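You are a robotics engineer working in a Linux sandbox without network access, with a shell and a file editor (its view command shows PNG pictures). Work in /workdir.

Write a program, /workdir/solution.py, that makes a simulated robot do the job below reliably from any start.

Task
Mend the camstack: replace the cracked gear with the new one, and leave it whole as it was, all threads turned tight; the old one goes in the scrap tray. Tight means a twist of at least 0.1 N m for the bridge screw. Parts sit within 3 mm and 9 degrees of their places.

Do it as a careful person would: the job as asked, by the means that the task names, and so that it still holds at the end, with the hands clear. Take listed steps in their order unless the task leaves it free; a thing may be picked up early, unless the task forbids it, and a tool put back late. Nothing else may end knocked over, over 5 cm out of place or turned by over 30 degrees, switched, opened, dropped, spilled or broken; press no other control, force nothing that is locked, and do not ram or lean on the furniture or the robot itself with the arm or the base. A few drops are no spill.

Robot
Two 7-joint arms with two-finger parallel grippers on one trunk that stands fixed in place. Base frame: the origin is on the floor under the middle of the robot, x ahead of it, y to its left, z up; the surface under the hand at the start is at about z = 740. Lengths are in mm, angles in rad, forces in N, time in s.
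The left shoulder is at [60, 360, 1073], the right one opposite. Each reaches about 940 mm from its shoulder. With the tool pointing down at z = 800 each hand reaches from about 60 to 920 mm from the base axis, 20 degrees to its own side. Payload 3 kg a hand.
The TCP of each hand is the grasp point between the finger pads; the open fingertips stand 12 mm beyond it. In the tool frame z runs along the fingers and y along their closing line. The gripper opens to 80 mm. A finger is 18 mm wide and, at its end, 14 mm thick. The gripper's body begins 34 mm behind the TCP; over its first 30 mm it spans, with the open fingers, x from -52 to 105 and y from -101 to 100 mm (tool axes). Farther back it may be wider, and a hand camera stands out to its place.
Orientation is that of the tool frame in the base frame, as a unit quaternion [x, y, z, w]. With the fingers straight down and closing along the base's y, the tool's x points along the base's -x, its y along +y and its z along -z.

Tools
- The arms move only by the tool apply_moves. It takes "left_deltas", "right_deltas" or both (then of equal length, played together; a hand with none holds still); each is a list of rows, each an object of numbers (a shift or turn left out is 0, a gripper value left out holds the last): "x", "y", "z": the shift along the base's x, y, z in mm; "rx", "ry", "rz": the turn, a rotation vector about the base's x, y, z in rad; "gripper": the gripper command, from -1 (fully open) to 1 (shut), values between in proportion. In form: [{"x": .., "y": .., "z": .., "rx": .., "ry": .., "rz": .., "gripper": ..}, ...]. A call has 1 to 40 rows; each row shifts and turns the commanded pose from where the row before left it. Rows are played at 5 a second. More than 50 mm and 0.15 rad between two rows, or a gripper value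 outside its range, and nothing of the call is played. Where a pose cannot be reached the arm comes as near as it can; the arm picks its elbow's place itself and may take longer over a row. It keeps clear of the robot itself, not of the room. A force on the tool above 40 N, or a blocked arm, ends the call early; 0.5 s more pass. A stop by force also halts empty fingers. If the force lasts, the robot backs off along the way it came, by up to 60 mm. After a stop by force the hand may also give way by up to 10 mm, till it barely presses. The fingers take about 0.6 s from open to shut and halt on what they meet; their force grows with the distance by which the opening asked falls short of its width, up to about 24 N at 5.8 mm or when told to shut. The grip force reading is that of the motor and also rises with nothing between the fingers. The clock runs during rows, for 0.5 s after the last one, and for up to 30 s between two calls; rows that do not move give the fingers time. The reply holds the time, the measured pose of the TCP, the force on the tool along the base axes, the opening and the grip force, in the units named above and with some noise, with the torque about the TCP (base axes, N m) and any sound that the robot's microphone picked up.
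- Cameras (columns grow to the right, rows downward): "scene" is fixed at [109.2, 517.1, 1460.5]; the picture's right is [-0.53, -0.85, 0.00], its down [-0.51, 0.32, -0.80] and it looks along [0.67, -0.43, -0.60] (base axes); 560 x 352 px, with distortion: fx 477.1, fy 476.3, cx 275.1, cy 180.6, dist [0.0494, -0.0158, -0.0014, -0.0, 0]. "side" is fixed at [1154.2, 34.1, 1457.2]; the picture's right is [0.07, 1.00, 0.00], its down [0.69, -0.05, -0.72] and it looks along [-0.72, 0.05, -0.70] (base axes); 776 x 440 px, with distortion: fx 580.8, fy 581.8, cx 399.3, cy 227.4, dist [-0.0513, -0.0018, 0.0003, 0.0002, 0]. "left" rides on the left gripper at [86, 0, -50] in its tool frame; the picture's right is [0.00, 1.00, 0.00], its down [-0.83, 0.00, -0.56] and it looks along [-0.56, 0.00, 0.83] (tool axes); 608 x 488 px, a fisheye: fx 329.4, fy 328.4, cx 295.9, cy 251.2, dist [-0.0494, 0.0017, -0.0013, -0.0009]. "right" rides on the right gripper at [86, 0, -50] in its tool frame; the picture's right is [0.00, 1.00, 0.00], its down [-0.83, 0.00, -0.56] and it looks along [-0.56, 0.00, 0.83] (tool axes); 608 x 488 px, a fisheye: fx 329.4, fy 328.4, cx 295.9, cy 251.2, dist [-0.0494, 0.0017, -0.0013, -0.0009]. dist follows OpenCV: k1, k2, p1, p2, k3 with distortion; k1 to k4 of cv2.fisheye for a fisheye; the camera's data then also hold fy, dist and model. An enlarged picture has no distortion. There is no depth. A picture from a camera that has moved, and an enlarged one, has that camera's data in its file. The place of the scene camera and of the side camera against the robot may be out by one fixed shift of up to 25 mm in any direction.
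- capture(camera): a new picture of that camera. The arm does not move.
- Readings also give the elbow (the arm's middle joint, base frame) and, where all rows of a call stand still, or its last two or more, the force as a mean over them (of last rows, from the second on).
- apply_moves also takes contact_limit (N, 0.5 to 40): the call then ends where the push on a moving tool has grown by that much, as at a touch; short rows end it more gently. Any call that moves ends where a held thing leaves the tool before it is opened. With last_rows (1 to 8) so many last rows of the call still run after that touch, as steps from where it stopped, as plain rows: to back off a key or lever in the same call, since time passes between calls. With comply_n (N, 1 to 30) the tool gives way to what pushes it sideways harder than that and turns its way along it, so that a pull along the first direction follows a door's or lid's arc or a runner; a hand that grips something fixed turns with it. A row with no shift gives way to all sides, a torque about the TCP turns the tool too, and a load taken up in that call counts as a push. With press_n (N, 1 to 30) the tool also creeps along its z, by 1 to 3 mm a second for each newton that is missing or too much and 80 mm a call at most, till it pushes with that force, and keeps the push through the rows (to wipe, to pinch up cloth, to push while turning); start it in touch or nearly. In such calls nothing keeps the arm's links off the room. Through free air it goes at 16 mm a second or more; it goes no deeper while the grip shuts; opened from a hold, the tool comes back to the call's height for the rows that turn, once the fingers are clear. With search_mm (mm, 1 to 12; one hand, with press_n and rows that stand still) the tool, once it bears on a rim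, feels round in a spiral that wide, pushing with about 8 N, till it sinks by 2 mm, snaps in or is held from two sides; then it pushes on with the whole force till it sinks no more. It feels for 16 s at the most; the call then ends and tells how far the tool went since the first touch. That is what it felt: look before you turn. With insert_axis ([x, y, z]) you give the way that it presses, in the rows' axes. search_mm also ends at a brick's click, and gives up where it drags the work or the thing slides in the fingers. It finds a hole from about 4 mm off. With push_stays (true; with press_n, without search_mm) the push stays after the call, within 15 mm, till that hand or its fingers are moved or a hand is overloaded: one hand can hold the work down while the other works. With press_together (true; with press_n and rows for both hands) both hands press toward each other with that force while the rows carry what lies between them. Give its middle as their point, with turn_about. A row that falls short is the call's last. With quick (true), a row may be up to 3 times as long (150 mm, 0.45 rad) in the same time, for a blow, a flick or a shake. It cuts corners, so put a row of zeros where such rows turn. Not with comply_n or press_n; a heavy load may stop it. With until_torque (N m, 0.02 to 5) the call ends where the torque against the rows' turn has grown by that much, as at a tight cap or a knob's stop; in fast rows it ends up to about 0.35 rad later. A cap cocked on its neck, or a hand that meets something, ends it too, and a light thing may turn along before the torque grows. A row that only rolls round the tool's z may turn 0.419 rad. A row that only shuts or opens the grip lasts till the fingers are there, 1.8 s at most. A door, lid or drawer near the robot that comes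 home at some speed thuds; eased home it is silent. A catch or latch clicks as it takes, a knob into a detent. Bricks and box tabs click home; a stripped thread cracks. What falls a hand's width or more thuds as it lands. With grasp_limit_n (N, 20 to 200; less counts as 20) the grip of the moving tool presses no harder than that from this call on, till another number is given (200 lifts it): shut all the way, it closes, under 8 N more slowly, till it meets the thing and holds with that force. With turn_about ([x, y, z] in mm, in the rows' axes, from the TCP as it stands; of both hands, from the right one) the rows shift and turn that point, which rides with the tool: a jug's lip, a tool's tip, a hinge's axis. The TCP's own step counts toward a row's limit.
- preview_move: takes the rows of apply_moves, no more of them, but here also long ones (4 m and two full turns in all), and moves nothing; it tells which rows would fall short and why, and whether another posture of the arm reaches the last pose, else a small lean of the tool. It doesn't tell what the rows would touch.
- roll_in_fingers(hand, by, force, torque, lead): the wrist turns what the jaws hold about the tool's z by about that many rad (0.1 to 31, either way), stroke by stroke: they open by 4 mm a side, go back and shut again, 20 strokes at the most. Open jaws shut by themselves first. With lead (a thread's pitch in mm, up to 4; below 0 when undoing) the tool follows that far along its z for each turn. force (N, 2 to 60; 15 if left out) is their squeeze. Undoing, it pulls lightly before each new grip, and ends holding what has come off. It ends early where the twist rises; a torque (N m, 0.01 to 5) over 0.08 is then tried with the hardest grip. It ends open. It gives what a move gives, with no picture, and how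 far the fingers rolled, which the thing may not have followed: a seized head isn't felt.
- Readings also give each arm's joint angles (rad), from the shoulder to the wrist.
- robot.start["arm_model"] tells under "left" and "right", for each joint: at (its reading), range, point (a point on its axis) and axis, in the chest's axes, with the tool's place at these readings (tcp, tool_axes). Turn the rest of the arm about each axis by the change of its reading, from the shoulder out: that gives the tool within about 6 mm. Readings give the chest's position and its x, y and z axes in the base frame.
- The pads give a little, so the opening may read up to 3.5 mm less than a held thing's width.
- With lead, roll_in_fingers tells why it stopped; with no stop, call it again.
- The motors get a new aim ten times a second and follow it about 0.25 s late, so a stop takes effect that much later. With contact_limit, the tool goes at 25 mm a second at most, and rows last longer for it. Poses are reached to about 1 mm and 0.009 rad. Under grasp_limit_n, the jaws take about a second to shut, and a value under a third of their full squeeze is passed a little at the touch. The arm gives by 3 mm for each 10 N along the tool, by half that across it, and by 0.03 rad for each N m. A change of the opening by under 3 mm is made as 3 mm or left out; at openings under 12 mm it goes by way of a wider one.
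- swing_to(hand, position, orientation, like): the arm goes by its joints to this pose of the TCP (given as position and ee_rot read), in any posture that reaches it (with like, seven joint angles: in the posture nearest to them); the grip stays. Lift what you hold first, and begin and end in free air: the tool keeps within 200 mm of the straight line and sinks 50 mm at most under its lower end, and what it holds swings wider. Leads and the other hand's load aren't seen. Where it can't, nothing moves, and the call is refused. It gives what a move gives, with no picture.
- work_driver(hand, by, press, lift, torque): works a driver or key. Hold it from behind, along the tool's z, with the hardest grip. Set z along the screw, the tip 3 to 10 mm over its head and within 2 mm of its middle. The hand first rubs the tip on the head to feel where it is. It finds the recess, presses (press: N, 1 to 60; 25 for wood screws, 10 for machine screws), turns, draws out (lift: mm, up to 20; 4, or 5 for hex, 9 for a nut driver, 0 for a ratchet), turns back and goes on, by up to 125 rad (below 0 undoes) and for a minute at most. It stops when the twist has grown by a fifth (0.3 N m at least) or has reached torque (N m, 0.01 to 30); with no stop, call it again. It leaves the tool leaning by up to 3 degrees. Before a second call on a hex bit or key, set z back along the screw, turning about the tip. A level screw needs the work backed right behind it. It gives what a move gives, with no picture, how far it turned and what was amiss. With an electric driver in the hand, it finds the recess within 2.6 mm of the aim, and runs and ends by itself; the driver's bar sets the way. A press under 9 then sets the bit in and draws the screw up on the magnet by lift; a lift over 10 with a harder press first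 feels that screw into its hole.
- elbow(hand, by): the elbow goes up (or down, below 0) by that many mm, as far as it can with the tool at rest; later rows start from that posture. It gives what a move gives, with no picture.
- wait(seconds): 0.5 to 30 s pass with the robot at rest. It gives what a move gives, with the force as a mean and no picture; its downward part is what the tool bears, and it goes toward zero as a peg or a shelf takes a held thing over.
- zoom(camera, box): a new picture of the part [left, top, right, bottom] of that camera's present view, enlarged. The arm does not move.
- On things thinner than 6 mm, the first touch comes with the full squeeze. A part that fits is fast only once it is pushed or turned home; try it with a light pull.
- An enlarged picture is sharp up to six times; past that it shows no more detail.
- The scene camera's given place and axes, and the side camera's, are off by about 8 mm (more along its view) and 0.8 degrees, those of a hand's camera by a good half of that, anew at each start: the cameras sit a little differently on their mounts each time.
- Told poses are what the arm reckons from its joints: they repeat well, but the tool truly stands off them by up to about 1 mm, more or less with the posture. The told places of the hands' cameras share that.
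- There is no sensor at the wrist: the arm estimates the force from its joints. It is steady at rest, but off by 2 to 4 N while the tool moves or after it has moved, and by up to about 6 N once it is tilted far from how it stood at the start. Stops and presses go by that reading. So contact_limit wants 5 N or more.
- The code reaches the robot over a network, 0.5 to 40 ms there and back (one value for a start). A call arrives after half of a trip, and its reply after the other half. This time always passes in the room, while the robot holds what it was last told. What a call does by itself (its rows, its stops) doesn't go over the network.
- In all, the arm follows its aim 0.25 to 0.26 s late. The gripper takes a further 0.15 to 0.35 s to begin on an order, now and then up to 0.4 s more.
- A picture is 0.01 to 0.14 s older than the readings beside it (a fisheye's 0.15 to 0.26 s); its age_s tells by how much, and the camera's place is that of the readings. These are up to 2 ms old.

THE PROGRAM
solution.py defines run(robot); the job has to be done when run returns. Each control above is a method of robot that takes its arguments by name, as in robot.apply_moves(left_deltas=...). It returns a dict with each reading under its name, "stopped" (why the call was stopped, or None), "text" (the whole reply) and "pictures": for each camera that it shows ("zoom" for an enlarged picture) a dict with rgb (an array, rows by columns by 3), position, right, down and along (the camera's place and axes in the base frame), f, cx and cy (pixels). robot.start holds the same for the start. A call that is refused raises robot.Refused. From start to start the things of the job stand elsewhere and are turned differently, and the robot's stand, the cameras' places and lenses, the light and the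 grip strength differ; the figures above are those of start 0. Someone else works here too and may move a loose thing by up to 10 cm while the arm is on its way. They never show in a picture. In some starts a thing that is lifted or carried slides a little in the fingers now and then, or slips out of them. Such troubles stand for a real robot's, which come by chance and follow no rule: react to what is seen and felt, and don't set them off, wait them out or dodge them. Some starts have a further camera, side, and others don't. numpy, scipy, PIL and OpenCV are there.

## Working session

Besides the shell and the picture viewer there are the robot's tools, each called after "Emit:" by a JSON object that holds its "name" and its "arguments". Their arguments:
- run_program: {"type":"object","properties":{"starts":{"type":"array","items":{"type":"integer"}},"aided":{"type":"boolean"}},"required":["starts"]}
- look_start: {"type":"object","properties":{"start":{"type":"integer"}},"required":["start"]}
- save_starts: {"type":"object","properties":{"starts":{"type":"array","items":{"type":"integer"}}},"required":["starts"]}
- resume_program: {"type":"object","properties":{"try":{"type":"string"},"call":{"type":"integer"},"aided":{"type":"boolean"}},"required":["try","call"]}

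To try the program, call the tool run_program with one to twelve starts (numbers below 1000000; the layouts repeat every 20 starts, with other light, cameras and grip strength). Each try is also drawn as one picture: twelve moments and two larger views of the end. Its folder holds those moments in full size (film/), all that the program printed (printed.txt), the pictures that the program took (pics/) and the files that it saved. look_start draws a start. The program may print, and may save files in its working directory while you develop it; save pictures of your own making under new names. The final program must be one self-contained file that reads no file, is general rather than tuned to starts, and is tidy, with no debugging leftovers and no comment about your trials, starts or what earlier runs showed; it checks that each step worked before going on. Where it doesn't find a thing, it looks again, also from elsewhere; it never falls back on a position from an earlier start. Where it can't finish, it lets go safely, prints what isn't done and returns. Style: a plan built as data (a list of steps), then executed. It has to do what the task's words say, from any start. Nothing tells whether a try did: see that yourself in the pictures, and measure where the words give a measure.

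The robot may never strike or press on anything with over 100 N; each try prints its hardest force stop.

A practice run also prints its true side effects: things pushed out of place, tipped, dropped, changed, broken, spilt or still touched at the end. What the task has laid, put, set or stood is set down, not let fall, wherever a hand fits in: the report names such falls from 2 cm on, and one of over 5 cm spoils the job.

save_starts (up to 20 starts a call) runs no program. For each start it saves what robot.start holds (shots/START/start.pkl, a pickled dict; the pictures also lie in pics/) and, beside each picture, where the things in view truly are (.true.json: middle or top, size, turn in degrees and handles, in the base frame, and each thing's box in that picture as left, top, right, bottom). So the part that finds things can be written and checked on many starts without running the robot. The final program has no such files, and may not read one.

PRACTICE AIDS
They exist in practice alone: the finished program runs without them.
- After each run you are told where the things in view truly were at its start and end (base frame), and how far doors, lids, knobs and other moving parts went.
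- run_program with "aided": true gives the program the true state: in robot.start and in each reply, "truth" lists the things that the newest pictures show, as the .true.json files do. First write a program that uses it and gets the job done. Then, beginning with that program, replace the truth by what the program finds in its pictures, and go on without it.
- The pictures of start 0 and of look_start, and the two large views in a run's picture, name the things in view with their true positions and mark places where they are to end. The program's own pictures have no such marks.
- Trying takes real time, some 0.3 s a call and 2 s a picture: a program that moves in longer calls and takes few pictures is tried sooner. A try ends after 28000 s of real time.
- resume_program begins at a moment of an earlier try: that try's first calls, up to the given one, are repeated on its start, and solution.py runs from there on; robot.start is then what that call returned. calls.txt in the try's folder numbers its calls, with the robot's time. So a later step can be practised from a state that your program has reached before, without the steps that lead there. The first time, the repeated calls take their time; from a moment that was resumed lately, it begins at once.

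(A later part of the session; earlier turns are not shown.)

```bash
cd /workdir; cat src/f*
```

```text
# ---------------------------------------------------------------- the job

# The height of each part's underside on the camstack.
SEATS = {BRIDGE: BRIDGE_SEAT, OLD_GEAR: GEAR_SEAT, NEW_GEAR: GEAR_SEAT,
         **{cam: GEAR_SEAT + GEAR_HEIGHT + CAM_HEIGHT * level for level, cam in enumerate(reversed(CAMS))}}
TAKE_OFF_GRIPS = {**{shape: FITTING_GRIPS[shape][0] for shape in (BRIDGE, *CAMS)},
                  CAMS[-1]: grip_from_behind(17, CAM_WIDTH), OLD_GEAR: grip_from_behind(12.5, GEAR_WIDTH)}
SCREWS = {"left screw": SCREW_Y, "right screw": -SCREW_Y}
PITCH = 1.0
FINGERTIPS = (0, 0, FINGERTIP)

# From these the camera is calibrated: the TCP's place from the camstack's foot, and the wrist's turn.
CALIBRATION_VIEWS = {"left": [((-15, 60, 215), 80), ((-50, -10, 170), 0), ((-15, 70, 200), 0), ((-40, 40, 190), -80)],
                     "right": [((-30, -90, 240), -50), ((-70, -20, 190), 10), ((-30, -60, 220), 80)]}
HANDOVER = tool_pose((560, -20, 950), radians(200), pi / 2 * heading(radians(20)))


class Job(Worker):
    """The steps of the job. After a failure each can be run again."""

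    def __init__(self, robot):
        super().__init__(robot)
        self.driver_home = None

    def on_camstack(self, x, y, z):
        return carry(self.places[CAMSTACK], (x, y, z))

    def seat(self, shape):
        return shifted(self.places[CAMSTACK], UP * SEATS[shape])

    def feel(self, point, probe):
        """Lower a point of the left tool onto the work near point; returns how much higher it touches."""
        hand = self.left
        self.travel(hand, hand.aimed(point + UP * 14, probe), None if hand.load else 0)
        if hand.move(shifted(hand.tool, UP * -22), step=1.5, touch=6):
            raise Failed("nothing was felt where the camstack should be")
        height = carry(hand.tool, probe)[2] - point[2]
        self.go(hand, shifted(hand.tool, UP * 8))
        return height

    # ----- getting to know the workplace

    def calibrate(self, name):
        """Measure how a hand's camera sits on its mount; the left one also fixes the camstack's pose."""
        hand, views = getattr(self, name), []
        hand.camera_error = np.eye(4)
        for offset, turn in CALIBRATION_VIEWS[name]:
            self.travel(hand, hand.aimed(self.places[CAMSTACK][:3, 3] + offset, turn=radians(turn)), 80)
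            views.append(hand.zoom(carry(self.places[CAMSTACK], CAMSTACK.corners[:8]), 35))
        place, error = calibration(views, self.places[CAMSTACK], FLAT if hand is self.left else (1, 1, 0, 0, 0, 0.001))
        if min(support(view.moved(error), CAMSTACK, place) for view in views) < SEEN:
            raise Failed(f"the {name} camera's pictures of the camstack do not agree")
        if hand is self.left:
            self.places[CAMSTACK] = place
            self.table += self.feel(self.on_camstack(0, SCREW_Y / 2, BRIDGE_TOP), FINGERTIPS)
            self.places[CAMSTACK], error = calibration(views, at_height(place, self.table), FLAT)
        hand.camera_error = error

    def find_the_rest(self):
        missing = self.survey([LEAFLET, BLOCK, NEW_GEAR, TRAY, DRIVER])
        self.find(*[shape for shape in missing if shape not in (LEAFLET, BLOCK)])

    def lay_out_new_gear(self):
        if self.holder(NEW_GEAR):
            self.set_aside(self.holder(NEW_GEAR), (540, 20))
        self.bring_within_reach(NEW_GEAR, [self.left], FITTING_GRIPS[NEW_GEAR])

    # ----- the screwdriver

    def pick(self, hand, shape, grip):
        super().pick(hand, shape, grip)
        if shape is DRIVER and self.driver_home is None:
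            self.driver_home = self.on_table(DRIVER, hand.tool @ hand.held)

    def hanging_driver(self):
        """The pose in which the screwdriver goes from hand to hand: tip down in the right one."""
        place = HANDOVER @ self.right.held
        return pose(place[:3, 3], np.cross(place[:3, 0], -UP)) @ pose(-place[:3, 3]) @ place

    def take_driver(self):
        """The right hand holds the screwdriver up by its shaft, and the left takes it from behind."""
        left, right = self.hands
        if left.load is DRIVER:
            return
        if left.load:
            self.set_aside(left)
        self.fetch(DRIVER, right, SHAFT_GRIPS)
        self.travel(right, HANDOVER)
        self.look_in_hand(right)
        self.go(right, self.hanging_driver() @ inverse(right.held))
        place = right.tool @ right.held
        point, across = carry(place, (PALM - DRIVER_END, 0, 0)), atan2(place[1, 1], place[0, 1]) - pi / 2
        tool = left.aimed(point, turn=wrap(across - left.easy_yaw(point), pi))
        self.travel(left, shifted(tool, UP * 65), 54, alone=False)
        self.go(left, shifted(tool, UP * 55))
        left.move(shifted(tool, UP * -8), step=4, touch=6)
        self.check_load(right)
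        if abs(left.tool[2, 3] - point[2]) < 9:
            left.open_to(0)
        if abs(left.width - 33) > 3:
            left.open_to(54)
            self.go(left, shifted(tool, UP * 65))
            raise Failed("the left hand did not get hold of the screwdriver")
        left.load, left.held = DRIVER, inverse(left.tool) @ at_height(place, left.tool[2, 3] + PALM - DRIVER_END)
        left.grip, right.load = Grip(inverse(left.held), left.width, 54), None
        right.open_to(30)
        self.go(right, right.tool @ pose((0, 0, -80)))

    def give_driver_back(self):
        """The right hand takes the screwdriver by its shaft again and keeps it."""
        left, right = self.hands
        if left.load is not DRIVER:
            return
        place = self.hanging_driver()
        self.travel(left, place @ inverse(left.held))
        self.look_in_hand(left)
        self.go(left, place @ inverse(left.held))
        tool = place @ inverse(right.held)
        back = tool @ pose((0, 0, -80))
        self.travel(right, back, 30, alone=False)
        if right.move(tool, touch=8):
            right.open_to(0)
        if abs(right.width - right.grip.width) > 2:
            right.open_to(30)
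            self.go(right, back)
            self.check_load(left)
            raise Failed("the right hand did not get hold of the screwdriver")
        right.load, left.load = DRIVER, None
        left.open_to(54)
        self.go(left, shifted(left.tool, UP * 65))
        self.park(left)

    def aim_driver(self, screw):
        """Set the tip over the screw, after measuring the one against the other in the same view."""
        hand, beside = self.left, self.on_camstack(0, SCREWS[screw] / 2, BRIDGE_TOP)
        self.travel(hand, hand.aimed(beside + UP * 30, carry(hand.held, (DRIVER_END, 0, 0))))
        self.look_in_hand(hand)
        hand.held = hand.held @ pose((self.feel(beside, carry(hand.held, (DRIVER_END, 0, 0))), 0, 0))
        tool = hand.tool
        place = self.inspect(hand, DRIVER_TIP, [tool @ hand.held], 8, 0, tool[:3, :2].T, (0, 3, 3, 0, 0, 0), IN_HAND)
        bridge = self.inspect(hand, BRIDGE, [self.seat(BRIDGE)], 3, 0.02, least=IN_HAND)
        if place is None or bridge is None:
            raise Failed("the tip or the bridge could not be made out")
        tip = carry(inverse(tool) @ place, (DRIVER_END, 0, 0))
        head = carry(bridge, (0, SCREWS[screw], BRIDGE_HEIGHT + HEAD_HEIGHT))
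        self.go(hand, hand.aimed(beside + UP * 14, tip))
        self.go(hand, hand.aimed(head + UP * 10, tip))
        self.go(hand, hand.aimed(head + UP * 6, tip))

    def drive(self, screw, by, torque):
        """Turn a screw with the screwdriver; returns the reply."""
        self.take_driver()
        self.aim_driver(screw)
        reply = self.left.call("work_driver", hand="left", by=by, press=10, lift=4, torque=torque)
        self.go(self.left, shifted(self.left.tool, UP * 30))
        return reply

    def loosen(self, screw):
        reply = self.drive(screw, -3, 1.0)
        if reply["stopped"]:
            raise Failed(f"the {screw} was not loosened ({reply['stopped']})")

    def tighten(self, screw):
        reply = self.drive(screw, 9, 0.3)
        if "twist" not in (reply["stopped"] or ""):
            raise Failed(f"the {screw} is not tight yet ({reply['stopped'] or 'it still turns'})")

    def put_driver_home(self):
        """Lay the screwdriver where it was, or a little nearer if that is beyond the reach."""
        self.give_driver_back()
        home = self.driver_home
        nearer = self.right.bearing(home[:3, 3]) + pi
        self.deliver(DRIVER, [[home]] + [[shifted(home, (*distance * heading(nearer + turn), 0))
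                                          for turn in (0, -0.6, 0.6, -1.2, 1.2)] for distance in (14, 28)])

    # ----- the screws between the fingers

    def screw_height(self, screw):
        """How far the screw stands above its seat, as the fingertips feel it."""
        return self.feel(self.on_camstack(0, SCREWS[screw], BRIDGE_TOP + HEAD_HEIGHT), FINGERTIPS)

    def roll_screw(self, screw, height, **how):
        """Take the head with the fingertips and roll it; returns why that stopped."""
        hand = self.left
        tool = hand.aimed(self.on_camstack(0, SCREWS[screw], BRIDGE_TOP + max(height - 0.5, 0) + 0.9), FINGERTIPS)
        self.go(hand, shifted(tool, UP * 8), opening=20)
        hand.move(tool, step=2, touch=6)
        stopped = hand.call("roll_in_fingers", hand="left", **how)["stopped"] or ""
        if "come off" in stopped:
            hand.move(shifted(hand.tool, UP * -8), step=1, touch=5)
        hand.open_to(20)
        self.go(hand, shifted(hand.tool, UP * 15))
        return stopped

    def unscrew(self, screw):
        """Turn a loosened screw out of its thread and leave it standing in the bridge."""
        self.give_driver_back()
        before = -PITCH
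        for _ in range(4):
            height = self.screw_height(screw)
            if height < before + PITCH / 2 and height < 3:
                self.loosen(screw)
                break
            if "come off" in self.roll_screw(screw, height, by=-31, force=25, lead=-PITCH):
                return
            before = height
        raise Failed(f"the {screw} has not come out")

    def run_in(self, screw):
        """Turn a screw down till less than a turn is left."""
        for _ in range(4):
            height = self.screw_height(screw)
            if height < PITCH:
                return
            self.roll_screw(screw, height, by=min(31, 2 * pi * height / PITCH + 3), force=15, lead=PITCH, torque=0.05)
        raise Failed(f"the {screw} does not go in")

    # ----- the parts on the shaft

    def is_seated(self, shape):
        return shape in self.places and norm((self.places[shape] - self.seat(shape))[:3, 3]) < 2.5

    def find(self, *shapes):
        """A part that is missed near the shaft or over the tray is first looked for there."""
        super().find(*[shape for shape in shapes if not (self.spot_on_shaft(shape) or self.spot_in_tray(shape))])

    def spot_near(self, hand, shape, seen_as, guesses, reach):
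        self.travel(hand, hand.aimed(guesses[0][:3, 3] + UP * (HOVER + 25)), None if hand.load else 80)
        place = self.inspect(hand, seen_as, guesses, reach, shape.period / 2, least=IN_HAND)
        if place is not None:
            self.places[shape] = place
            self.strayed.discard(shape)
        return place is not None

    def was_near(self, shape, other):
        return shape in self.places and norm((self.places[shape] - self.places[other])[:2, 3]) < 70

    def spot_on_shaft(self, shape):
        if shape not in SEATS or not self.was_near(shape, CAMSTACK):
            return False
        guesses = [at_height(self.seat(shape), self.table + z) for z in (SEATS[shape], SHOULDER, BRIDGE_TOP)]
        return self.spot_near(self.left, shape, shape.mounted or shape, guesses, 3)

    def spot_in_tray(self, shape):
        if shape is not OLD_GEAR or not self.was_near(shape, TRAY):
            return False
        return self.spot_near(self.right, shape, shape, [shifted(self.places[TRAY], UP * TRAY_FLOOR)], 28)

    def take_off(self, shape):
        hand = self.left
        if shape not in self.places and hand.load is not shape:
            self.places[shape] = self.seat(shape)
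        self.find(*self.strayed)
        if hand.load is not shape and not self.is_loose(shape):
            self.pick(hand, shape, TAKE_OFF_GRIPS[shape] if self.is_seated(shape) else ANY_GRIPS[shape][0])
            self.go(hand, shifted(hand.tool, UP * (BRIDGE_TOP + 12 - SEATS[shape])), step=6)
        if hand.load is shape:
            self.set_aside(hand)

    def put_on(self, shape):
        """Lower a part over the shaft as far as the palm allows, and let it slide onto its seat."""
        hand = self.left
        self.find(*self.strayed)
        if self.is_seated(shape):
            return
        self.fetch(shape, hand, FITTING_GRIPS[shape])
        seats = [self.seat(shape) @ flat_pose((0, 0, 0), turn * pi / 2) for turn in range(4 if shape is NEW_GEAR else 1)]
        seat = min(seats, key=lambda place: abs(wrap(yaw_and_lean(place @ inverse(hand.held))[0] + pi / 2)))
        above = at_height(seat, self.table + BRIDGE_TOP + 9)
        self.travel(hand, above @ inverse(hand.held))
        self.look_in_hand(hand)
        self.go(hand, above @ inverse(hand.held))
        tool = seat @ inverse(hand.held)
        lowest = max(tool[2, 3] - 1, self.table + BRIDGE_TOP - PALM + 1.5)
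        hand.move(at_height(hand.tool, lowest), step=3, touch=6)
        if hand.tool[2, 3] > lowest + 3:
            hand.play([{}] * 10, press_n=8, search_mm=3)
            hand.move(at_height(hand.tool, lowest), step=3, touch=6)
        self.check_load(hand)
        if hand.tool[2, 3] > lowest + 3:
            self.go(hand, above @ inverse(hand.held), step=10)
            self.set_aside(hand)
            raise Failed(f"the {shape.name} does not go onto the shaft")
        self.let_go(hand)
        self.places[shape] = seat
        self.look_again(hand, shape)
        if not self.is_seated(shape):
            raise Failed(f"the {shape.name} is not on its seat")

    def scrap_old_gear(self):
        self.find(TRAY, *self.strayed - {TRAY})
        if not self.is_scrapped():
            floor = shifted(self.places[TRAY], UP * TRAY_FLOOR)
            self.deliver(OLD_GEAR, [[floor @ flat_pose((0, 0, 0), yaw) for yaw in np.radians(ALL_ROUND)]])
            self.find(TRAY)
        if not self.is_scrapped():
            raise Failed("the cracked gear does not lie in the tray")

    def is_scrapped(self):
        return OLD_GEAR in self.places and abs(carry(inverse(self.places[TRAY]), self.places[OLD_GEAR][:3, 3])).max() < 30

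    # ----- the end

    def check_screws(self):
        for screw in SCREWS:
            if self.screw_height(screw) > 0.7:
                raise Failed(f"the {screw} stands above its seat")


PLAN = [
    ("find the camstack", Job.find, CAMSTACK),
    ("calibrate the left camera", Job.calibrate, "left"),
    ("calibrate the right camera", Job.calibrate, "right"),
    ("find the other things", Job.find_the_rest),
    ("lay out the new gear", Job.lay_out_new_gear),
    *[(f"loosen the {screw}", Job.loosen, screw) for screw in SCREWS],
    *[(f"unscrew the {screw}", Job.unscrew, screw) for screw in SCREWS],
    *[(f"take off the {part.name}", Job.take_off, part) for part in (BRIDGE, *CAMS, OLD_GEAR)],
    *[(f"put on the {part.name}", Job.put_on, part) for part in (NEW_GEAR, *reversed(CAMS), BRIDGE)],
    *[(f"run in the {screw}", Job.run_in, screw) for screw in SCREWS],
    *[(f"tighten the {screw}", Job.tighten, screw) for screw in SCREWS],
    ("put the screwdriver back", Job.put_driver_home),
    ("put the cracked gear in the scrap tray", Job.scrap_old_gear),
    ("check that the screws are down", Job.check_screws),
    ("move the hands clear", Job.clear_hands),
]
WINDING_UP = [("lay down what the hands hold", Job.empty_hands), ("move the hands clear", Job.clear_hands)]
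TRIES = 6


def attempt(robot, job, text, action, *arguments):
    """Run one step, again after each failure; tells whether it was done."""
    for _ in range(TRIES):
        try:
            action(job, *arguments)
            return True
        except (Failed, robot.Refused) as trouble:
            print(f"{text}: {trouble}")
    return False


def run(robot):
    job = Job(robot)
    for number, step in enumerate(PLAN):
        if not attempt(robot, job, *step):
            for last_step in WINDING_UP:
                attempt(robot, job, *last_step)
            print("Not done: " + "; ".join(text for text, *_ in PLAN[number:-1]))
            return
    print("The camstack is mended.")
```

```bash
cd /workdir; cat dev/dbg.py dev/off.py dev/res.py dev/s.py; cat dev/t16.py; cat dev/t14.py; cat dev/x2.py
```

```text
# ================================================================ DEV ONLY
import builtins,pickle,os,traceback
np.set_printoptions(precision=2,suppress=True,linewidth=220)
LOG=open('log.txt','w'); DBG=dict(n=0,T={},job=None,calls=0)
def log(*a): builtins.print(*a,file=LOG,flush=True)
TN={'camstack':'bearing bridge','screwdriver':'cross screwdriver','bridge':'bearing bridge','blue cam':'blue wave cam','green cam':'green blind hem cam','yellow cam':'yellow scallop cam','red cam':'red zigzag cam'}
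def pp(F): return '(%.1f %.1f %.1f y%.1f)'%(*F[:3,3],np.degrees(yaw_of(F)))
def tp(F):
    y,l=yaw_and_lean(F); return '(%.1f %.1f %.1f y%.1f l%.1f)'%(*F[:3,3],np.degrees(y),np.degrees(norm(l)))
def tr(name):
    t=[t for t in DBG['T'] if t['name']==TN.get(name,name)]
    return ' '.join('T%s y%.0f t%s'%(x['centre'],x['yaw'],x['tilt']) for x in t)
_call=Hand.call
def call(s,control,**k):
    r=_call(s,control,**k); DBG['calls']+=1
    if 'truth' in r and control in('zoom','capture'): DBG['T']=r['truth']
    if control in('work_driver','roll_in_fingers') or 'search_mm' in k:
        log('  #%d'%DBG['calls'],control,{a:b for a,b in k.items() if 'deltas' not in a},'t',r['time_s'],tp(s.tool),'w',s.width,'|',r['stopped'],'|',[l for l in r['text'].split('\n') if not l.startswith(('time_s','left_','right_','chest','left joints','right joints','stopped'))])
    return r
Hand.call=call
_move=Hand.move
def move(s,goal,**k):
    ok=_move(s,goal,**k); st=s.readings['stopped']
    log('      #%d'%DBG['calls'],s.name[0],'mv',tp(goal),'err',(s.tool-goal)[:3,3].round(1),'%.1f'%np.degrees(norm(turn_between(goal,s.tool))),'w',s.width,'F',s.readings[s.name+'_ft_force'],('touch' if 'changed by as much' in st else 'STOP '+st[:110]) if st else '' if ok else 'SHORT')
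    return ok
Hand.move=move
def wrapview(name):
    f=getattr(Hand,name)
    def g(s,*a):
        v=f(s,*a); DBG['n']+=1; DBG['v']=v
        p={k:x for k,x in v.picture.items() if k!='rgb'}; p['jpg']=cv2.imencode('.jpg',v.rgb,[1,96])[1]
        pickle.dump(dict(picture=p,error=s.camera_error,tool=s.tool,truth=DBG['T'],hand=s.name),open('v%03d.pkl'%DBG['n'],'wb')); return v
    setattr(Hand,name,g)
wrapview('zoom'); wrapview('capture')
_support=support
def support(view,shape,place):
    q=_support(view,shape,place); DBG.setdefault('fits',[]).append((q,place)); return q
_inspect=Worker.inspect
def inspect(s,hand,shape,guesses,*a,**k):
    DBG['fits']=[]; p=_inspect(s,hand,shape,guesses,*a,**k); guess=guesses[0]
    i=max(range(len(DBG['fits'])),key=lambda i:(DBG['fits'][i][1] is p,DBG['fits'][i][0])); q,pl=DBG['fits'][i]; d=inverse(hand.tool)
    log('    v%03d'%DBG['n'],hand.name[0],'inspect',shape.name,'%.2f'%q,'OK' if p is not None else 'NO',*(['g%d/%d(%.2f)'%(i,len(DBG['fits']),DBG['fits'][0][0])] if len(DBG['fits'])>1 else []),pp(pl),'moved',(pl-guess)[:3,3].round(1),np.degrees(turn_between(guess,pl)).round(1),tr(shape.name),*(['in tool',(d@pl)[:3,3].round(1)] if hand.load is shape else []))
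    pickle.dump(dict(shape=shape.name,guess=guess,place=pl,a=a,k=k),open('i%03d.pkl'%DBG['n'],'wb'))
    return p
Worker.inspect=inspect
_calibration=calibration
def calibration(views,guess,freedom):
    p,e=_calibration(views,guess,freedom)
    log('    calibration',pp(p),e[:3,3],np.degrees(turn_between(np.eye(4),e)),[round(_support(v.moved(e),CAMSTACK,p),2) for v in views],tr('camstack')); return p,e
_feel=Job.feel
def feel(s,*a):
    h=_feel(s,*a); log('    feel %.2f'%h); return h
Job.feel=feel
_pick=Worker.pick
def pick(s,hand,shape,grip):
    log('   pick',hand.name,shape.name,tp(s.places[shape]@grip.tool)); _pick(s,hand,shape,grip); log('   picked w',hand.width)
Worker.pick=pick
SHAPES={x.name:x for x in (*CAMS,NEW_GEAR,OLD_GEAR,CAMSTACK,BRIDGE,DRIVER,TRAY,BLOCK,LEAFLET)}
def state(job):
    return dict(table=job.table,places={k.name:v for k,v in job.places.items()},strayed=[k.name for k in job.strayed],extra={k:v for k,v in vars(job).items() if k not in('left','right','hands','table','places','strayed')},
        hands=[dict(error=h.camera_error,load=h.load and h.load.name,grip=h.grip and vars(h.grip),held=h.held,mount=h.mount,lens={k:v for k,v in h.lens.items() if k!='rgb'},size=h.lens['rgb'].shape) for h in job.hands])
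_attempt=attempt
def attempt(robot,job,text,action,*a):
    n=[p[0] for p in PLAN].index(text) if text in [p[0] for p in PLAN] else -1
    log('== step',n,text,'t',job.left.readings['time_s'],'call',DBG['calls']); DBG['job']=job
    pickle.dump(state(job),open('state%02d.pkl'%n,'wb'))
    def act(job,*a):
        try: action(job,*a)
        except Exception as e:
            log('!! FAILED',text,':',e,'t',job.left.readings['time_s'])
            if not isinstance(e,Failed): log(traceback.format_exc())
            raise
    return _attempt(robot,job,text,act,*a)
# offline helpers: load the program's sources and saved pictures
import glob,pickle,sys,os
for f in sorted(glob.glob('/workdir/src/*.py')): exec(compile(open(f).read(),f,'exec'),globals())
np.set_printoptions(precision=2,suppress=True,linewidth=200)
RUNS=sorted(glob.glob('/workdir/runs/021_*'))
def load(f,err=np.eye(4)):
    p,r=pickle.load(open(f if f.endswith('.pkl') else f+'.pkl','rb')); v=View(p,err); v.readings=r; return v
def truth(d): return pickle.load(open(d+'/truth.pkl','rb'))
def ortho(v,c,half,cell):
    g=np.arange(-half,half+1e-6,cell); P=np.stack(np.broadcast_arrays(c[0]+g[None,:],c[1]-g[:,None],c[2]),-1)
    return cv2.remap(v.rgb,v.project(P).astype(np.float32),None,cv2.INTER_LINEAR)
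def sheet(ims,cols,out='/workdir/v/a.png'):
    h=max(i.shape[0] for i in ims); w=max(i.shape[1] for i in ims); W=np.zeros((h*((len(ims)+cols-1)//cols),w*cols,3),np.uint8)
    for k,im in enumerate(ims): W[k//cols*h:k//cols*h+im.shape[0],k%cols*w:k%cols*w+im.shape[1]]=im
    cv2.imwrite(out,W[:,:,::-1])
def overlay(v,shape,place,size=None,col=(255,255,0),im=None):
    im=(255*(v.rgb/255.)**0.75).astype(np.uint8) if im is None else im; _,px,_=outline(v,shape,place)
    for p in px: cv2.circle(im,(int(p[0]*16),int(p[1]*16)),16,col,-1,cv2.LINE_AA,4)
    return cv2.resize(im,(size,size*im.shape[0]//im.shape[1]),interpolation=cv2.INTER_AREA) if size else im
def mat_of(v): return np.median(sample(logarithm(v.rgb),v.project(grid(np.arange(500,800,6),np.arange(-300,300,6),740))).reshape(-1,3),0)
NAMES={'camstack':'bearing bridge','screwdriver':'cross screwdriver'}
def true_pose(T,shape):
    t=T[NAMES.get(shape.name,shape.name)]; y=radians(t['yaw']+(90 if shape.name in('camstack','leaflet') else 0))
    F=flat_pose([*t['centre'][:2],740],y)@shape.lying
    return F@pose((-96.5,0,0)) if shape.name=='leaflet' else F
def err(F,G,shape): return np.r_[(F-G)[:3,3],np.degrees(wrap(yaw_of(F)-yaw_of(G),shape.period))]
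CAM=(5,5,5,.012,.012,.012)
def calib(views,shape,guess):
    # each view on its own first, then the camera's shift from these, then everything
    P=[refine([v],shape,search(v,shape,guess,22,0.08))[0] for v in views]
    A=np.vstack([np.c_[np.eye(2),-v.camera[:2,:3]] for v in views]); b=np.concatenate([p[:2,3]-guess[:2,3] for p in P])
    x=np.linalg.lstsq(np.vstack([A,np.c_[np.zeros((3,2)),0.1*np.eye(3)]]),np.r_[b,0,0,0],rcond=None)[0]
    g=flat_pose(guess[:3,3]+[x[0],x[1],0],np.mean([yaw_of(p) for p in P])); e=pose(x[2:])
    for reach in (10,3):
        g,ch=refine([v.moved(e) for v in views],shape,g,FLAT,CAM,reach); e=e@ch
    return g,e
SHAPES={x.name:x for x in (*CAMS,NEW_GEAR,OLD_GEAR,CAMSTACK,BRIDGE,DRIVER,DRIVER_TIP,TRAY,BLOCK,LEAFLET)}
def vload(d,n):
    r=pickle.load(open(f'{d}/v{n:03d}.pkl','rb')); p=r['picture']; p['rgb']=cv2.imdecode(p['jpg'],1); v=View(p,r['error']); v.tool=r['tool']; v.truth=r['truth']; v.hand=r['hand']
    f=f'{d}/i{n:03d}.pkl'; v.fit=pickle.load(open(f,'rb')) if os.path.exists(f) else None
    return v
def vshow(d,n,size=400,plain=False):
    v=vload(d,n); im=(255*(v.rgb/255.)**0.75).astype(np.uint8)
    if v.fit and not plain: im=overlay(v,SHAPES[v.fit['shape']],v.fit['place'],im=im)
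    im=cv2.resize(im,(size,size*im.shape[0]//im.shape[1]),interpolation=cv2.INTER_AREA); cv2.putText(im,f"{d.split('start')[-1]}:{n}",(3,14),0,0.5,(0,255,255),1); return im
# res.py RUN_DIR STEP [body.py] : prints dev code that restores the state before STEP and runs body(robot, job) or the rest of the plan
import sys,base64,zlib
d,n=sys.argv[1],int(sys.argv[2])
call=[l.split()[-1] for l in open(f'/workdir/runs/{d}/log.txt') if l.startswith(f'== step {n} ')][0]
print('resume',d,'call',call,file=sys.stderr)
print('import base64,zlib\nST=pickle.loads(zlib.decompress(base64.b64decode(%r)))'%base64.b64encode(zlib.compress(open(f'/workdir/runs/{d}/state{n:02d}.pkl','rb').read())))
print(f'''FIRST={n}; DBG['calls']={call}
def restore(robot):
    r=dict(robot.start)
    if 'left_position' not in r: r=robot.wait(seconds=0.5); DBG['calls']+=1
    class R:
        def __getattr__(s,k): return getattr(robot,k)
    rb=R(); rb.start={{**r,'pictures':{{n:{{**h['lens'],'rgb':np.zeros(h['size'],np.uint8)}} for n,h in zip(('left','right'),ST['hands'])}}}}
    job=Job(rb); job.table=ST['table']; job.places.update({{SHAPES[k]:v for k,v in ST['places'].items()}}); job.strayed={{SHAPES[k] for k in ST['strayed']}}
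    vars(job).update(ST['extra'])
    for hand,h in zip(job.hands,ST['hands']):
        hand.camera_error,hand.mount,hand.held=h['error'],h['mount'],h['held']; hand.load=h['load'] and SHAPES[h['load']]
        if h['grip']:
            same=[g for gs in (*FITTING_GRIPS.values(),*ANY_GRIPS.values()) for g in gs if np.allclose(g.tool,h['grip']['tool']) and g.width==h['grip']['width']]
            hand.grip=same[0] if same else Grip(**h['grip'])
    return job
def body(robot,job):
    for step in PLAN[FIRST:]:
        if not attempt(robot,job,*step): break
def run(robot): body(robot,restore(robot))
''')
if len(sys.argv)>3: print(open(sys.argv[3]).read())
# s.py run cols size start:n[p] ...
exec(open('/workdir/dev/off.py').read())
run,cols,size=sys.argv[1],int(sys.argv[2]),int(sys.argv[3])
sheet([vshow(f"/workdir/runs/{run}_start{a.split(':')[0]}",int(a.split(':')[1].rstrip('p')),size,a.endswith('p')) for a in sys.argv[4:]],cols)
exec(open('/workdir/dev/off.py').read())
def mk(prof,bands): return Shape('screw',np.vstack([band(x,r,0.5) for x,r in bands]),{},[box((0,4.5),3.5,3.5)],0.2,profile=np.vstack([turned(p,0.4) for p in prof]))
ims=[]
S=Shape('screw',np.vstack([np.c_[band(0,4.5,0.5)[:,:6],np.zeros((57,3))],band(4.6,5.5,0.6),band(16.3,3,0.5)]),{},[box((0,4.6),4.6,4.6)],0.2,profile=np.vstack([turned([(1.5,5.5),(4.6,5.5)],0.5),turned([(8,3),(16.3,3)],0.7)]))
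UPR=pose(turn=(0,pi/2,0))
for n,g in [(3,None),(5,None),(6,None),(17,(700,370,759.5)),(18,(700,370,759.5))]:
    v=vload('/workdir/runs/027_start12',n)
    guess=v.tool@pose((0,0,7.3),(0,-pi/2,0)) if g is None else pose(g)@UPR
    p=refine([v],S,search(v,S,guess,3,0,guess[:3,1:3].T),(0,2,2,0,.1,.1))[0]
    print(n,support(v,S,p),(inverse(guess)@p)[:3,3],np.degrees(turn_between(guess,p)))
    ims.append(overlay(v,S,p,500))
sheet(ims,3)
exec(open('/workdir/dev/off.py').read())
L=[]
for d in sorted(glob.glob('/workdir/runs/02[34]_start*')):
    for l in open(d+'/log.txt'):
        if 'inspect tip' in l: L.append((d,int(l.split()[0][1:])))
print(len(L))
ims=[]
for d,n in L[::4][:18]:
    v=vload(d,n); c=v.project(carry(v.fit['place'],(97,0,0))); s=pixels_per_mm(v,v.fit['place']@pose((100,0,0)))
    h=int(8*s); im=cv2.getRectSubPix(v.rgb,(2*h,2*h),tuple(map(float,c))); im=cv2.resize(im,(250,250),interpolation=cv2.INTER_CUBIC)
    cv2.putText(im,f"{d.split('start')[-1]}:{n} {s:.0f}",(3,14),0,0.5,(0,255,255),1); ims.append(im)
sheet(ims,6)
def screws(job):
    return [(t['centre'],t['tilt'],t['yaw']) for t in DBG['T'] if t['name'] in('bridge screw','screw block')]
def exact(h,goal):
    for _ in range(4):
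        h.move(goal)
        if norm((h.tool-goal)[:2,3])<0.25: break
def body(robot,job):
    h=job.left
    def look(tag,pt=None,m=14):
        h.zoom(np.array([carry(h.tool,(0,0,16)) if pt is None else pt]),m); log('X',tag,'v',DBG['n'],tp(h.tool),h.width,screws(job))
    look('off')
    h.move(shifted(h.tool,UP*30),step=6); look('lifted')
    q=h.readings['left_joint angles'][6]+pi/4; h.play([{'rz':-q/8}]*8+[{}]); look('unwound')
    T=lambda x,y,z: tool_pose((x,y,z),-pi/4)
    h.move(T(720,370,890)); h.move(T(720,370,800)); look('over block',(720,370,751),50)
    h.move(T(720,370,785)); h.move(T(720,370,765),step=1.5,touch=5); look('felt'); z0=h.tool[2,3]
    h.move(shifted(h.tool,UP*4)); exact(h,T(700,370,z0+3)); look('above hole')
    for dx,dy in [(0,0),(0.7,0),(-0.7,0),(0,0.7),(0,-0.7),(1.4,0),(-1.4,0),(0,1.4),(0,-1.4)]:
        exact(h,T(700+dx,370+dy,z0+2)); a=h.tool[:3,3]
        h.move(shifted(h.tool,UP*-9),step=1.5,touch=5); log('X try',dx,dy,a,h.tool[:3,3],'sank %.1f'%(z0-h.tool[2,3]),h.readings['left_ft_force'])
        if z0-h.tool[2,3]<3:
            h.play([{}]*10,press_n=5,search_mm=3); log('X  searched',h.tool[:3,3],'sank %.1f'%(z0-h.tool[2,3]),h.readings['stopped'])
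        look('in'); h.move(at_height(h.tool,z0+3),step=4)
    exact(h,T(700,370,z0+2)); h.move(shifted(h.tool,UP*-16),step=1.5,touch=5); look('deep')
    h.open_to(20); h.move(shifted(h.tool,UP*40),step=10); look('left',(700,370,755)); h.move(shifted(h.tool,UP*50)); look('left',(720,370,755),50)
```

```bash
cd /workdir; python3 dev/s.py 027 3 500 12:3p 12:5p 12:4p 12:16p 12:17p 12:18p; grep -v ' mv ' runs/027_start12/log.txt | cut -c1-330 | head -60
```

```text
X off v 1 (729.6 101.7 852.8 y95.3 l0.6) 9.7 [([730.0, 103.0, 837.0], 1, -152.0), ([730.0, -2.0, 827.0], 0, 76.0), ([720.0, 370.0, 745.0], 0, 0.0)]
X lifted v 2 (729.7 101.8 882.9 y95.3 l0.6) 9.5 [([730.0, 103.0, 868.0], 1, -152.0), ([730.0, -2.0, 827.0], 0, 76.0), ([720.0, 370.0, 745.0], 0, 0.0)]
X unwound v 3 (729.7 101.9 882.5 y-58.0 l0.7) 9.5 [([730.0, 102.0, 867.0], 0, 55.0), ([730.0, -2.0, 827.0], 0, 76.0), ([720.0, 370.0, 745.0], 0, 0.0)]
X over block v 4 (720.0 370.0 799.9 y-45.0 l0.2) 9.5 [([721.0, 370.0, 785.0], 1, 68.0), ([730.0, -2.0, 827.0], 0, 76.0), ([720.0, 370.0, 745.0], 0, 0.0)]
X felt v 5 (720.9 369.7 775.3 y-45.0 l0.2) 9.5 [([721.0, 370.0, 760.0], 0, 68.0), ([730.0, -2.0, 827.0], 0, 76.0), ([720.0, 370.0, 745.0], 0, 0.0)]
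X above hole v 6 (699.8 369.3 778.4 y-44.6 l0.3) 9.5 [([700.0, 370.0, 763.0], 1, 68.0), ([730.0, -2.0, 827.0], 0, 76.0), ([720.0, 370.0, 745.0], 0, 0.0)]
X try 0 0 [699.7 370.1 777.7] [699.5 370.2 768.2] sank 7.1 [-0.4, -0.7, 0.2]
X in v 7 (699.5 370.2 768.2 y-45.0 l0.3) 9.5 [([700.0, 371.0, 753.0], 1, 68.0), ([730.0, -2.0, 827.0], 0, 76.0), ([720.0, 370.0, 745.0], 0, 0.0)]
X try 0.7 0 [700.5 369.9 777.1] [700.4 369.7 768.4] sank 6.9 [-0.3, -0.1, -0.1]
X in v 8 (700.4 369.7 768.4 y-45.0 l0.3) 9.5 [([701.0, 370.0, 753.0], 1, 68.0), ([730.0, -2.0, 827.0], 0, 76.0), ([720.0, 370.0, 745.0], 0, 0.0)]
X try -0.7 0 [699.5 369.9 776.6] [699.2 369.7 767.9] sank 7.4 [0.2, -0.3, 0.3]
X in v 9 (699.2 369.7 767.9 y-45.1 l0.3) 9.5 [([700.0, 370.0, 752.0], 0, 68.0), ([730.0, -2.0, 827.0], 0, 76.0), ([720.0, 370.0, 745.0], 0, 0.0)]
X try 0 0.7 [699.9 370.6 777.3] [700.  371.  768.7] sank 6.6 [-0.3, 0.0, 0.0]
X in v 10 (700.0 371.0 768.7 y-44.6 l0.3) 9.5 [([701.0, 371.0, 753.0], 1, 68.0), ([730.0, -2.0, 827.0], 0, 76.0), ([720.0, 370.0, 745.0], 0, 0.0)]
X try 0 -0.7 [700.2 370.  776.8] [700.1 369.8 768.7] sank 6.6 [0.1, 1.0, 0.2]
X in v 11 (700.1 369.8 768.7 y-45.0 l0.3) 9.5 [([701.0, 370.0, 753.0], 1, 68.0), ([730.0, -2.0, 827.0], 0, 76.0), ([720.0, 370.0, 745.0], 0, 0.0)]
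X try 1.4 0 [701.5 369.9 777.6] [701.2 369.6 769.2] sank 6.1 [-0.7, 1.0, 0.4]
X in v 12 (701.2 369.6 769.2 y-45.0 l0.5) 9.5 [([702.0, 370.0, 753.0], 0, 68.0), ([730.0, -2.0, 827.0], 0, 76.0), ([721.0, 370.0, 745.0], 0, 0.0)]
X try -1.4 0 [698.9 370.5 776.3] [699.2 370.2 767.7] sank 7.6 [-0.3, 1.4, 1.1]
X in v 13 (699.2 370.2 767.7 y-45.2 l0.3) 9.5 [([700.0, 371.0, 752.0], 1, 68.0), ([730.0, -2.0, 827.0], 0, 76.0), ([720.0, 370.0, 745.0], 0, 0.0)]
X try 0 1.4 [699.8 371.5 777.3] [699.9 371.4 768.2] sank 7.1 [0.3, 0.0, 0.7]
X in v 14 (699.9 371.4 768.2 y-45.0 l0.3) 9.5 [([700.0, 372.0, 753.0], 0, 67.0), ([730.0, -2.0, 827.0], 0, 76.0), ([720.0, 370.0, 745.0], 0, 0.0)]
X try 0 -1.4 [700.1 368.6 777.3] [700.2 368.5 768.2] sank 7.1 [-0.3, -0.4, -0.6]
X in v 15 (700.2 368.5 768.2 y-44.6 l0.3) 9.5 [([701.0, 369.0, 753.0], 1, 68.0), ([730.0, -2.0, 827.0], 0, 76.0), ([720.0, 370.0, 745.0], 0, 0.0)]
X deep v 16 (699.7 369.7 767.0 y-45.2 l0.3) 9.5 [([700.0, 370.0, 751.0], 0, 67.0), ([730.0, -2.0, 827.0], 0, 76.0), ([721.0, 370.0, 745.0], 0, 0.0)]
X left v 17 (699.5 370.1 806.9 y-45.2 l0.3) 20.5 [([700.0, 370.0, 751.0], 0, 67.0), ([730.0, -2.0, 827.0], 0, 76.0), ([721.0, 370.0, 745.0], 0, 0.0)]
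X left v 18 (699.6 370.0 857.3 y-45.2 l0.3) 20.5 [([700.0, 370.0, 751.0], 0, 67.0), ([730.0, -2.0, 827.0], 0, 76.0), ([721.0, 370.0, 745.0], 0, 0.0)]
```

View /workdir/v/a.png

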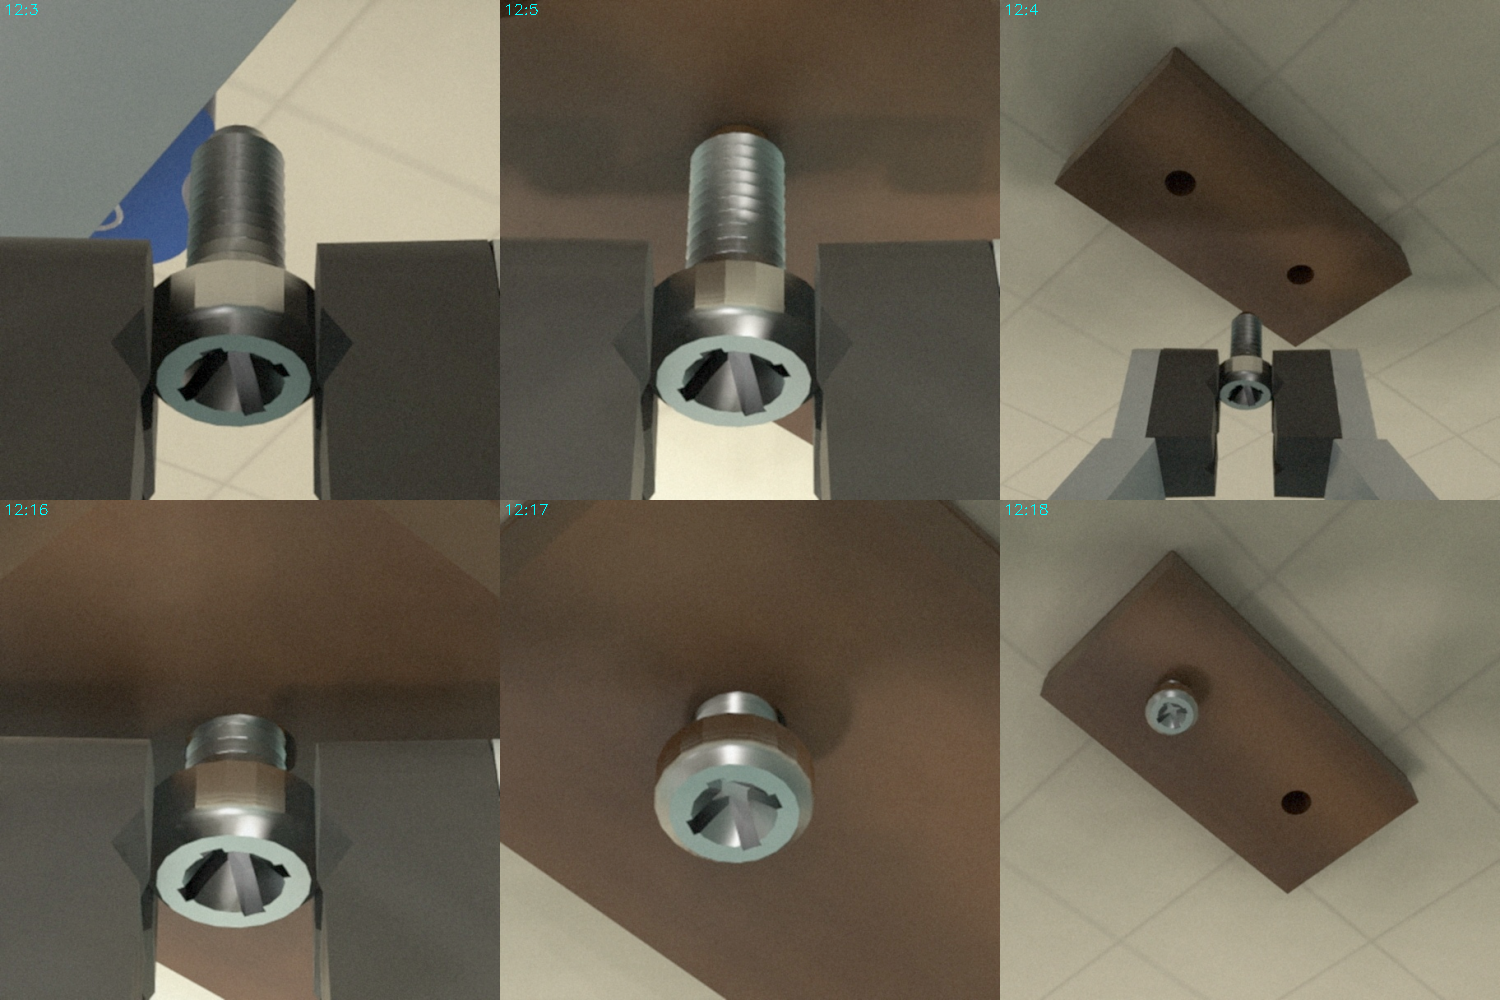

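```bash
cd /workdir; python3 dev/t14.py; grep -h "search_mm\|feel\|work_driver" runs/024_start{10,12,13,15}/log.txt | cut -c1-260 | head -70
```

```text
66
    feel 0.00
    feel 4.96
  #97 work_driver {'hand': 'left', 'by': -3, 'press': 10, 'lift': 4, 'torque': 1.0} t 217.3 (780.2 102.8 1002.9 y-111.2 l0.4) w 33.1 | None | ['turned: -2.985']
    feel 1.51
  #110 work_driver {'hand': 'left', 'by': -3, 'press': 10, 'lift': 4, 'torque': 1.0} t 270.7 (773.2 1.5 1002.6 y-30.5 l2.7) w 32.8 | None | ['turned: -2.985']
    feel 0.40
    feel 3.00
    feel 0.50
    feel 2.90
  #268 apply_moves {'press_n': 8, 'search_mm': 3} t 779.5 (779.5 51.8 797.8 y-75.3 l1.9) w 50.8 | stopped in row 10 (left hand): it sank and bears again, or is held from two sides; the commanded pose is now the measured one | ['the left tool went since the fir
  #285 apply_moves {'press_n': 8, 'search_mm': 3} t 813.6 (780.2 50.3 797.6 y-89.8 l0.4) w 48.8 | stopped in row 10 (left hand): it sank and bears again, or is held from two sides; the commanded pose is now the measured one | ['the left tool went since the fir
  #332 apply_moves {'press_n': 8, 'search_mm': 3} t 882.8 (780.0 50.7 825.3 y-89.5 l0.5) w 48.1 | stopped in row 10 (left hand): it sank and bears again, or is held from two sides; the commanded pose is now the measured one | ['the left tool went since the fir
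    feel 4.50
    feel 2.70
    feel 1.10
    feel 0.20
    feel 4.50
    feel 2.10
    feel 0.30
    feel 3.98
  #434 work_driver {'hand': 'left', 'by': 9, 'press': 10, 'lift': 4, 'torque': 0.3} t 1374.0 (779.1 102.1 1001.7 y-140.3 l0.7) w 31.9 | the twist has grown | ['turned: 0.349']
    feel 3.78
  #447 work_driver {'hand': 'left', 'by': 9, 'press': 10, 'lift': 4, 'torque': 0.3} t 1411.0 (772.8 0.0 1001.4 y157.5 l1.7) w 31.9 | the twist has grown | ['turned: 0.628']
    feel 0.10
    feel 0.10
    feel -0.20
    feel 4.49
  #62 work_driver {'hand': 'left', 'by': -3, 'press': 10, 'lift': 4, 'torque': 1.0} t 167.4 (728.7 102.6 1002.4 y-110.0 l1.6) w 32.1 | None | ['turned: -2.967']
    feel 4.41
  #75 work_driver {'hand': 'left', 'by': -3, 'press': 10, 'lift': 4, 'torque': 1.0} t 213.0 (729.6 -1.4 1002.2 y-109.2 l1.6) w 31.9 | None | ['turned: -2.985']
    feel 0.40
    feel 2.70
    feel 0.50
    feel 2.80
    feel 4.40
    feel 1.20
    feel -0.10
    feel 4.30
    feel 2.60
    feel 1.20
    feel -0.10
    feel 4.83
  #393 work_driver {'hand': 'left', 'by': 9, 'press': 10, 'lift': 4, 'torque': 0.3} t 1267.3 (729.1 101.1 1001.4 y-149.3 l0.9) w 31.9 | the twist has grown | ['turned: 0.297']
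    feel 4.26
  #406 work_driver {'hand': 'left', 'by': 9, 'press': 10, 'lift': 4, 'torque': 0.3} t 1305.2 (729.9 -2.9 1001.3 y170.4 l1.4) w 31.9 | the twist has grown | ['turned: 0.279']
    feel -0.30
    feel -0.00
    feel 0.20
    feel 4.96
  #77 work_driver {'hand': 'left', 'by': -3, 'press': 10, 'lift': 4, 'torque': 1.0} t 192.7 (728.7 102.0 1003.3 y-109.4 l0.7) w 32.2 | None | ['turned: -2.985']
    feel 4.79
  #90 work_driver {'hand': 'left', 'by': -3, 'press': 10, 'lift': 4, 'torque': 1.0} t 258.8 (728.3 0.4 1006.7 y63.1 l0.9) w 32.0 | None | ['turned: -0.89']
    feel 0.50
    feel 2.70
    feel 0.20
    feel 2.80
    feel 4.30
    feel 2.00
    feel -0.10
    feel 4.60
    feel 3.10
    feel 1.60
    feel -0.10
    feel 4.05
  #408 work_driver {'hand': 'left', 'by': 9, 'press': 10, 'lift': 4, 'torque': 0.3} t 1359.5 (727.9 108.3 1000.7 y-74.8 l0.8) w 32.0 | the bit has found no recess | ['turned: 0.0']
    feel 4.52
  #421 work_driver {'hand': 'left', 'by': 9, 'press': 10, 'lift': 4, 'torque': 0.3} t 1381.9 (729.7 99.4 1001.5 y-123.7 l1.1) w 32.0 | the twist has grown | ['turned: 0.367']
    feel 4.44
  #434 work_driver {'hand': 'left', 'by': 9, 'press': 10, 'lift': 4, 'torque': 0.3} t 1441.1 (728.8 -3.0 1001.7 y-167.3 l1.8) w 32.0 | the twist has grown | ['turned: 0.314']
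    feel -0.20
```

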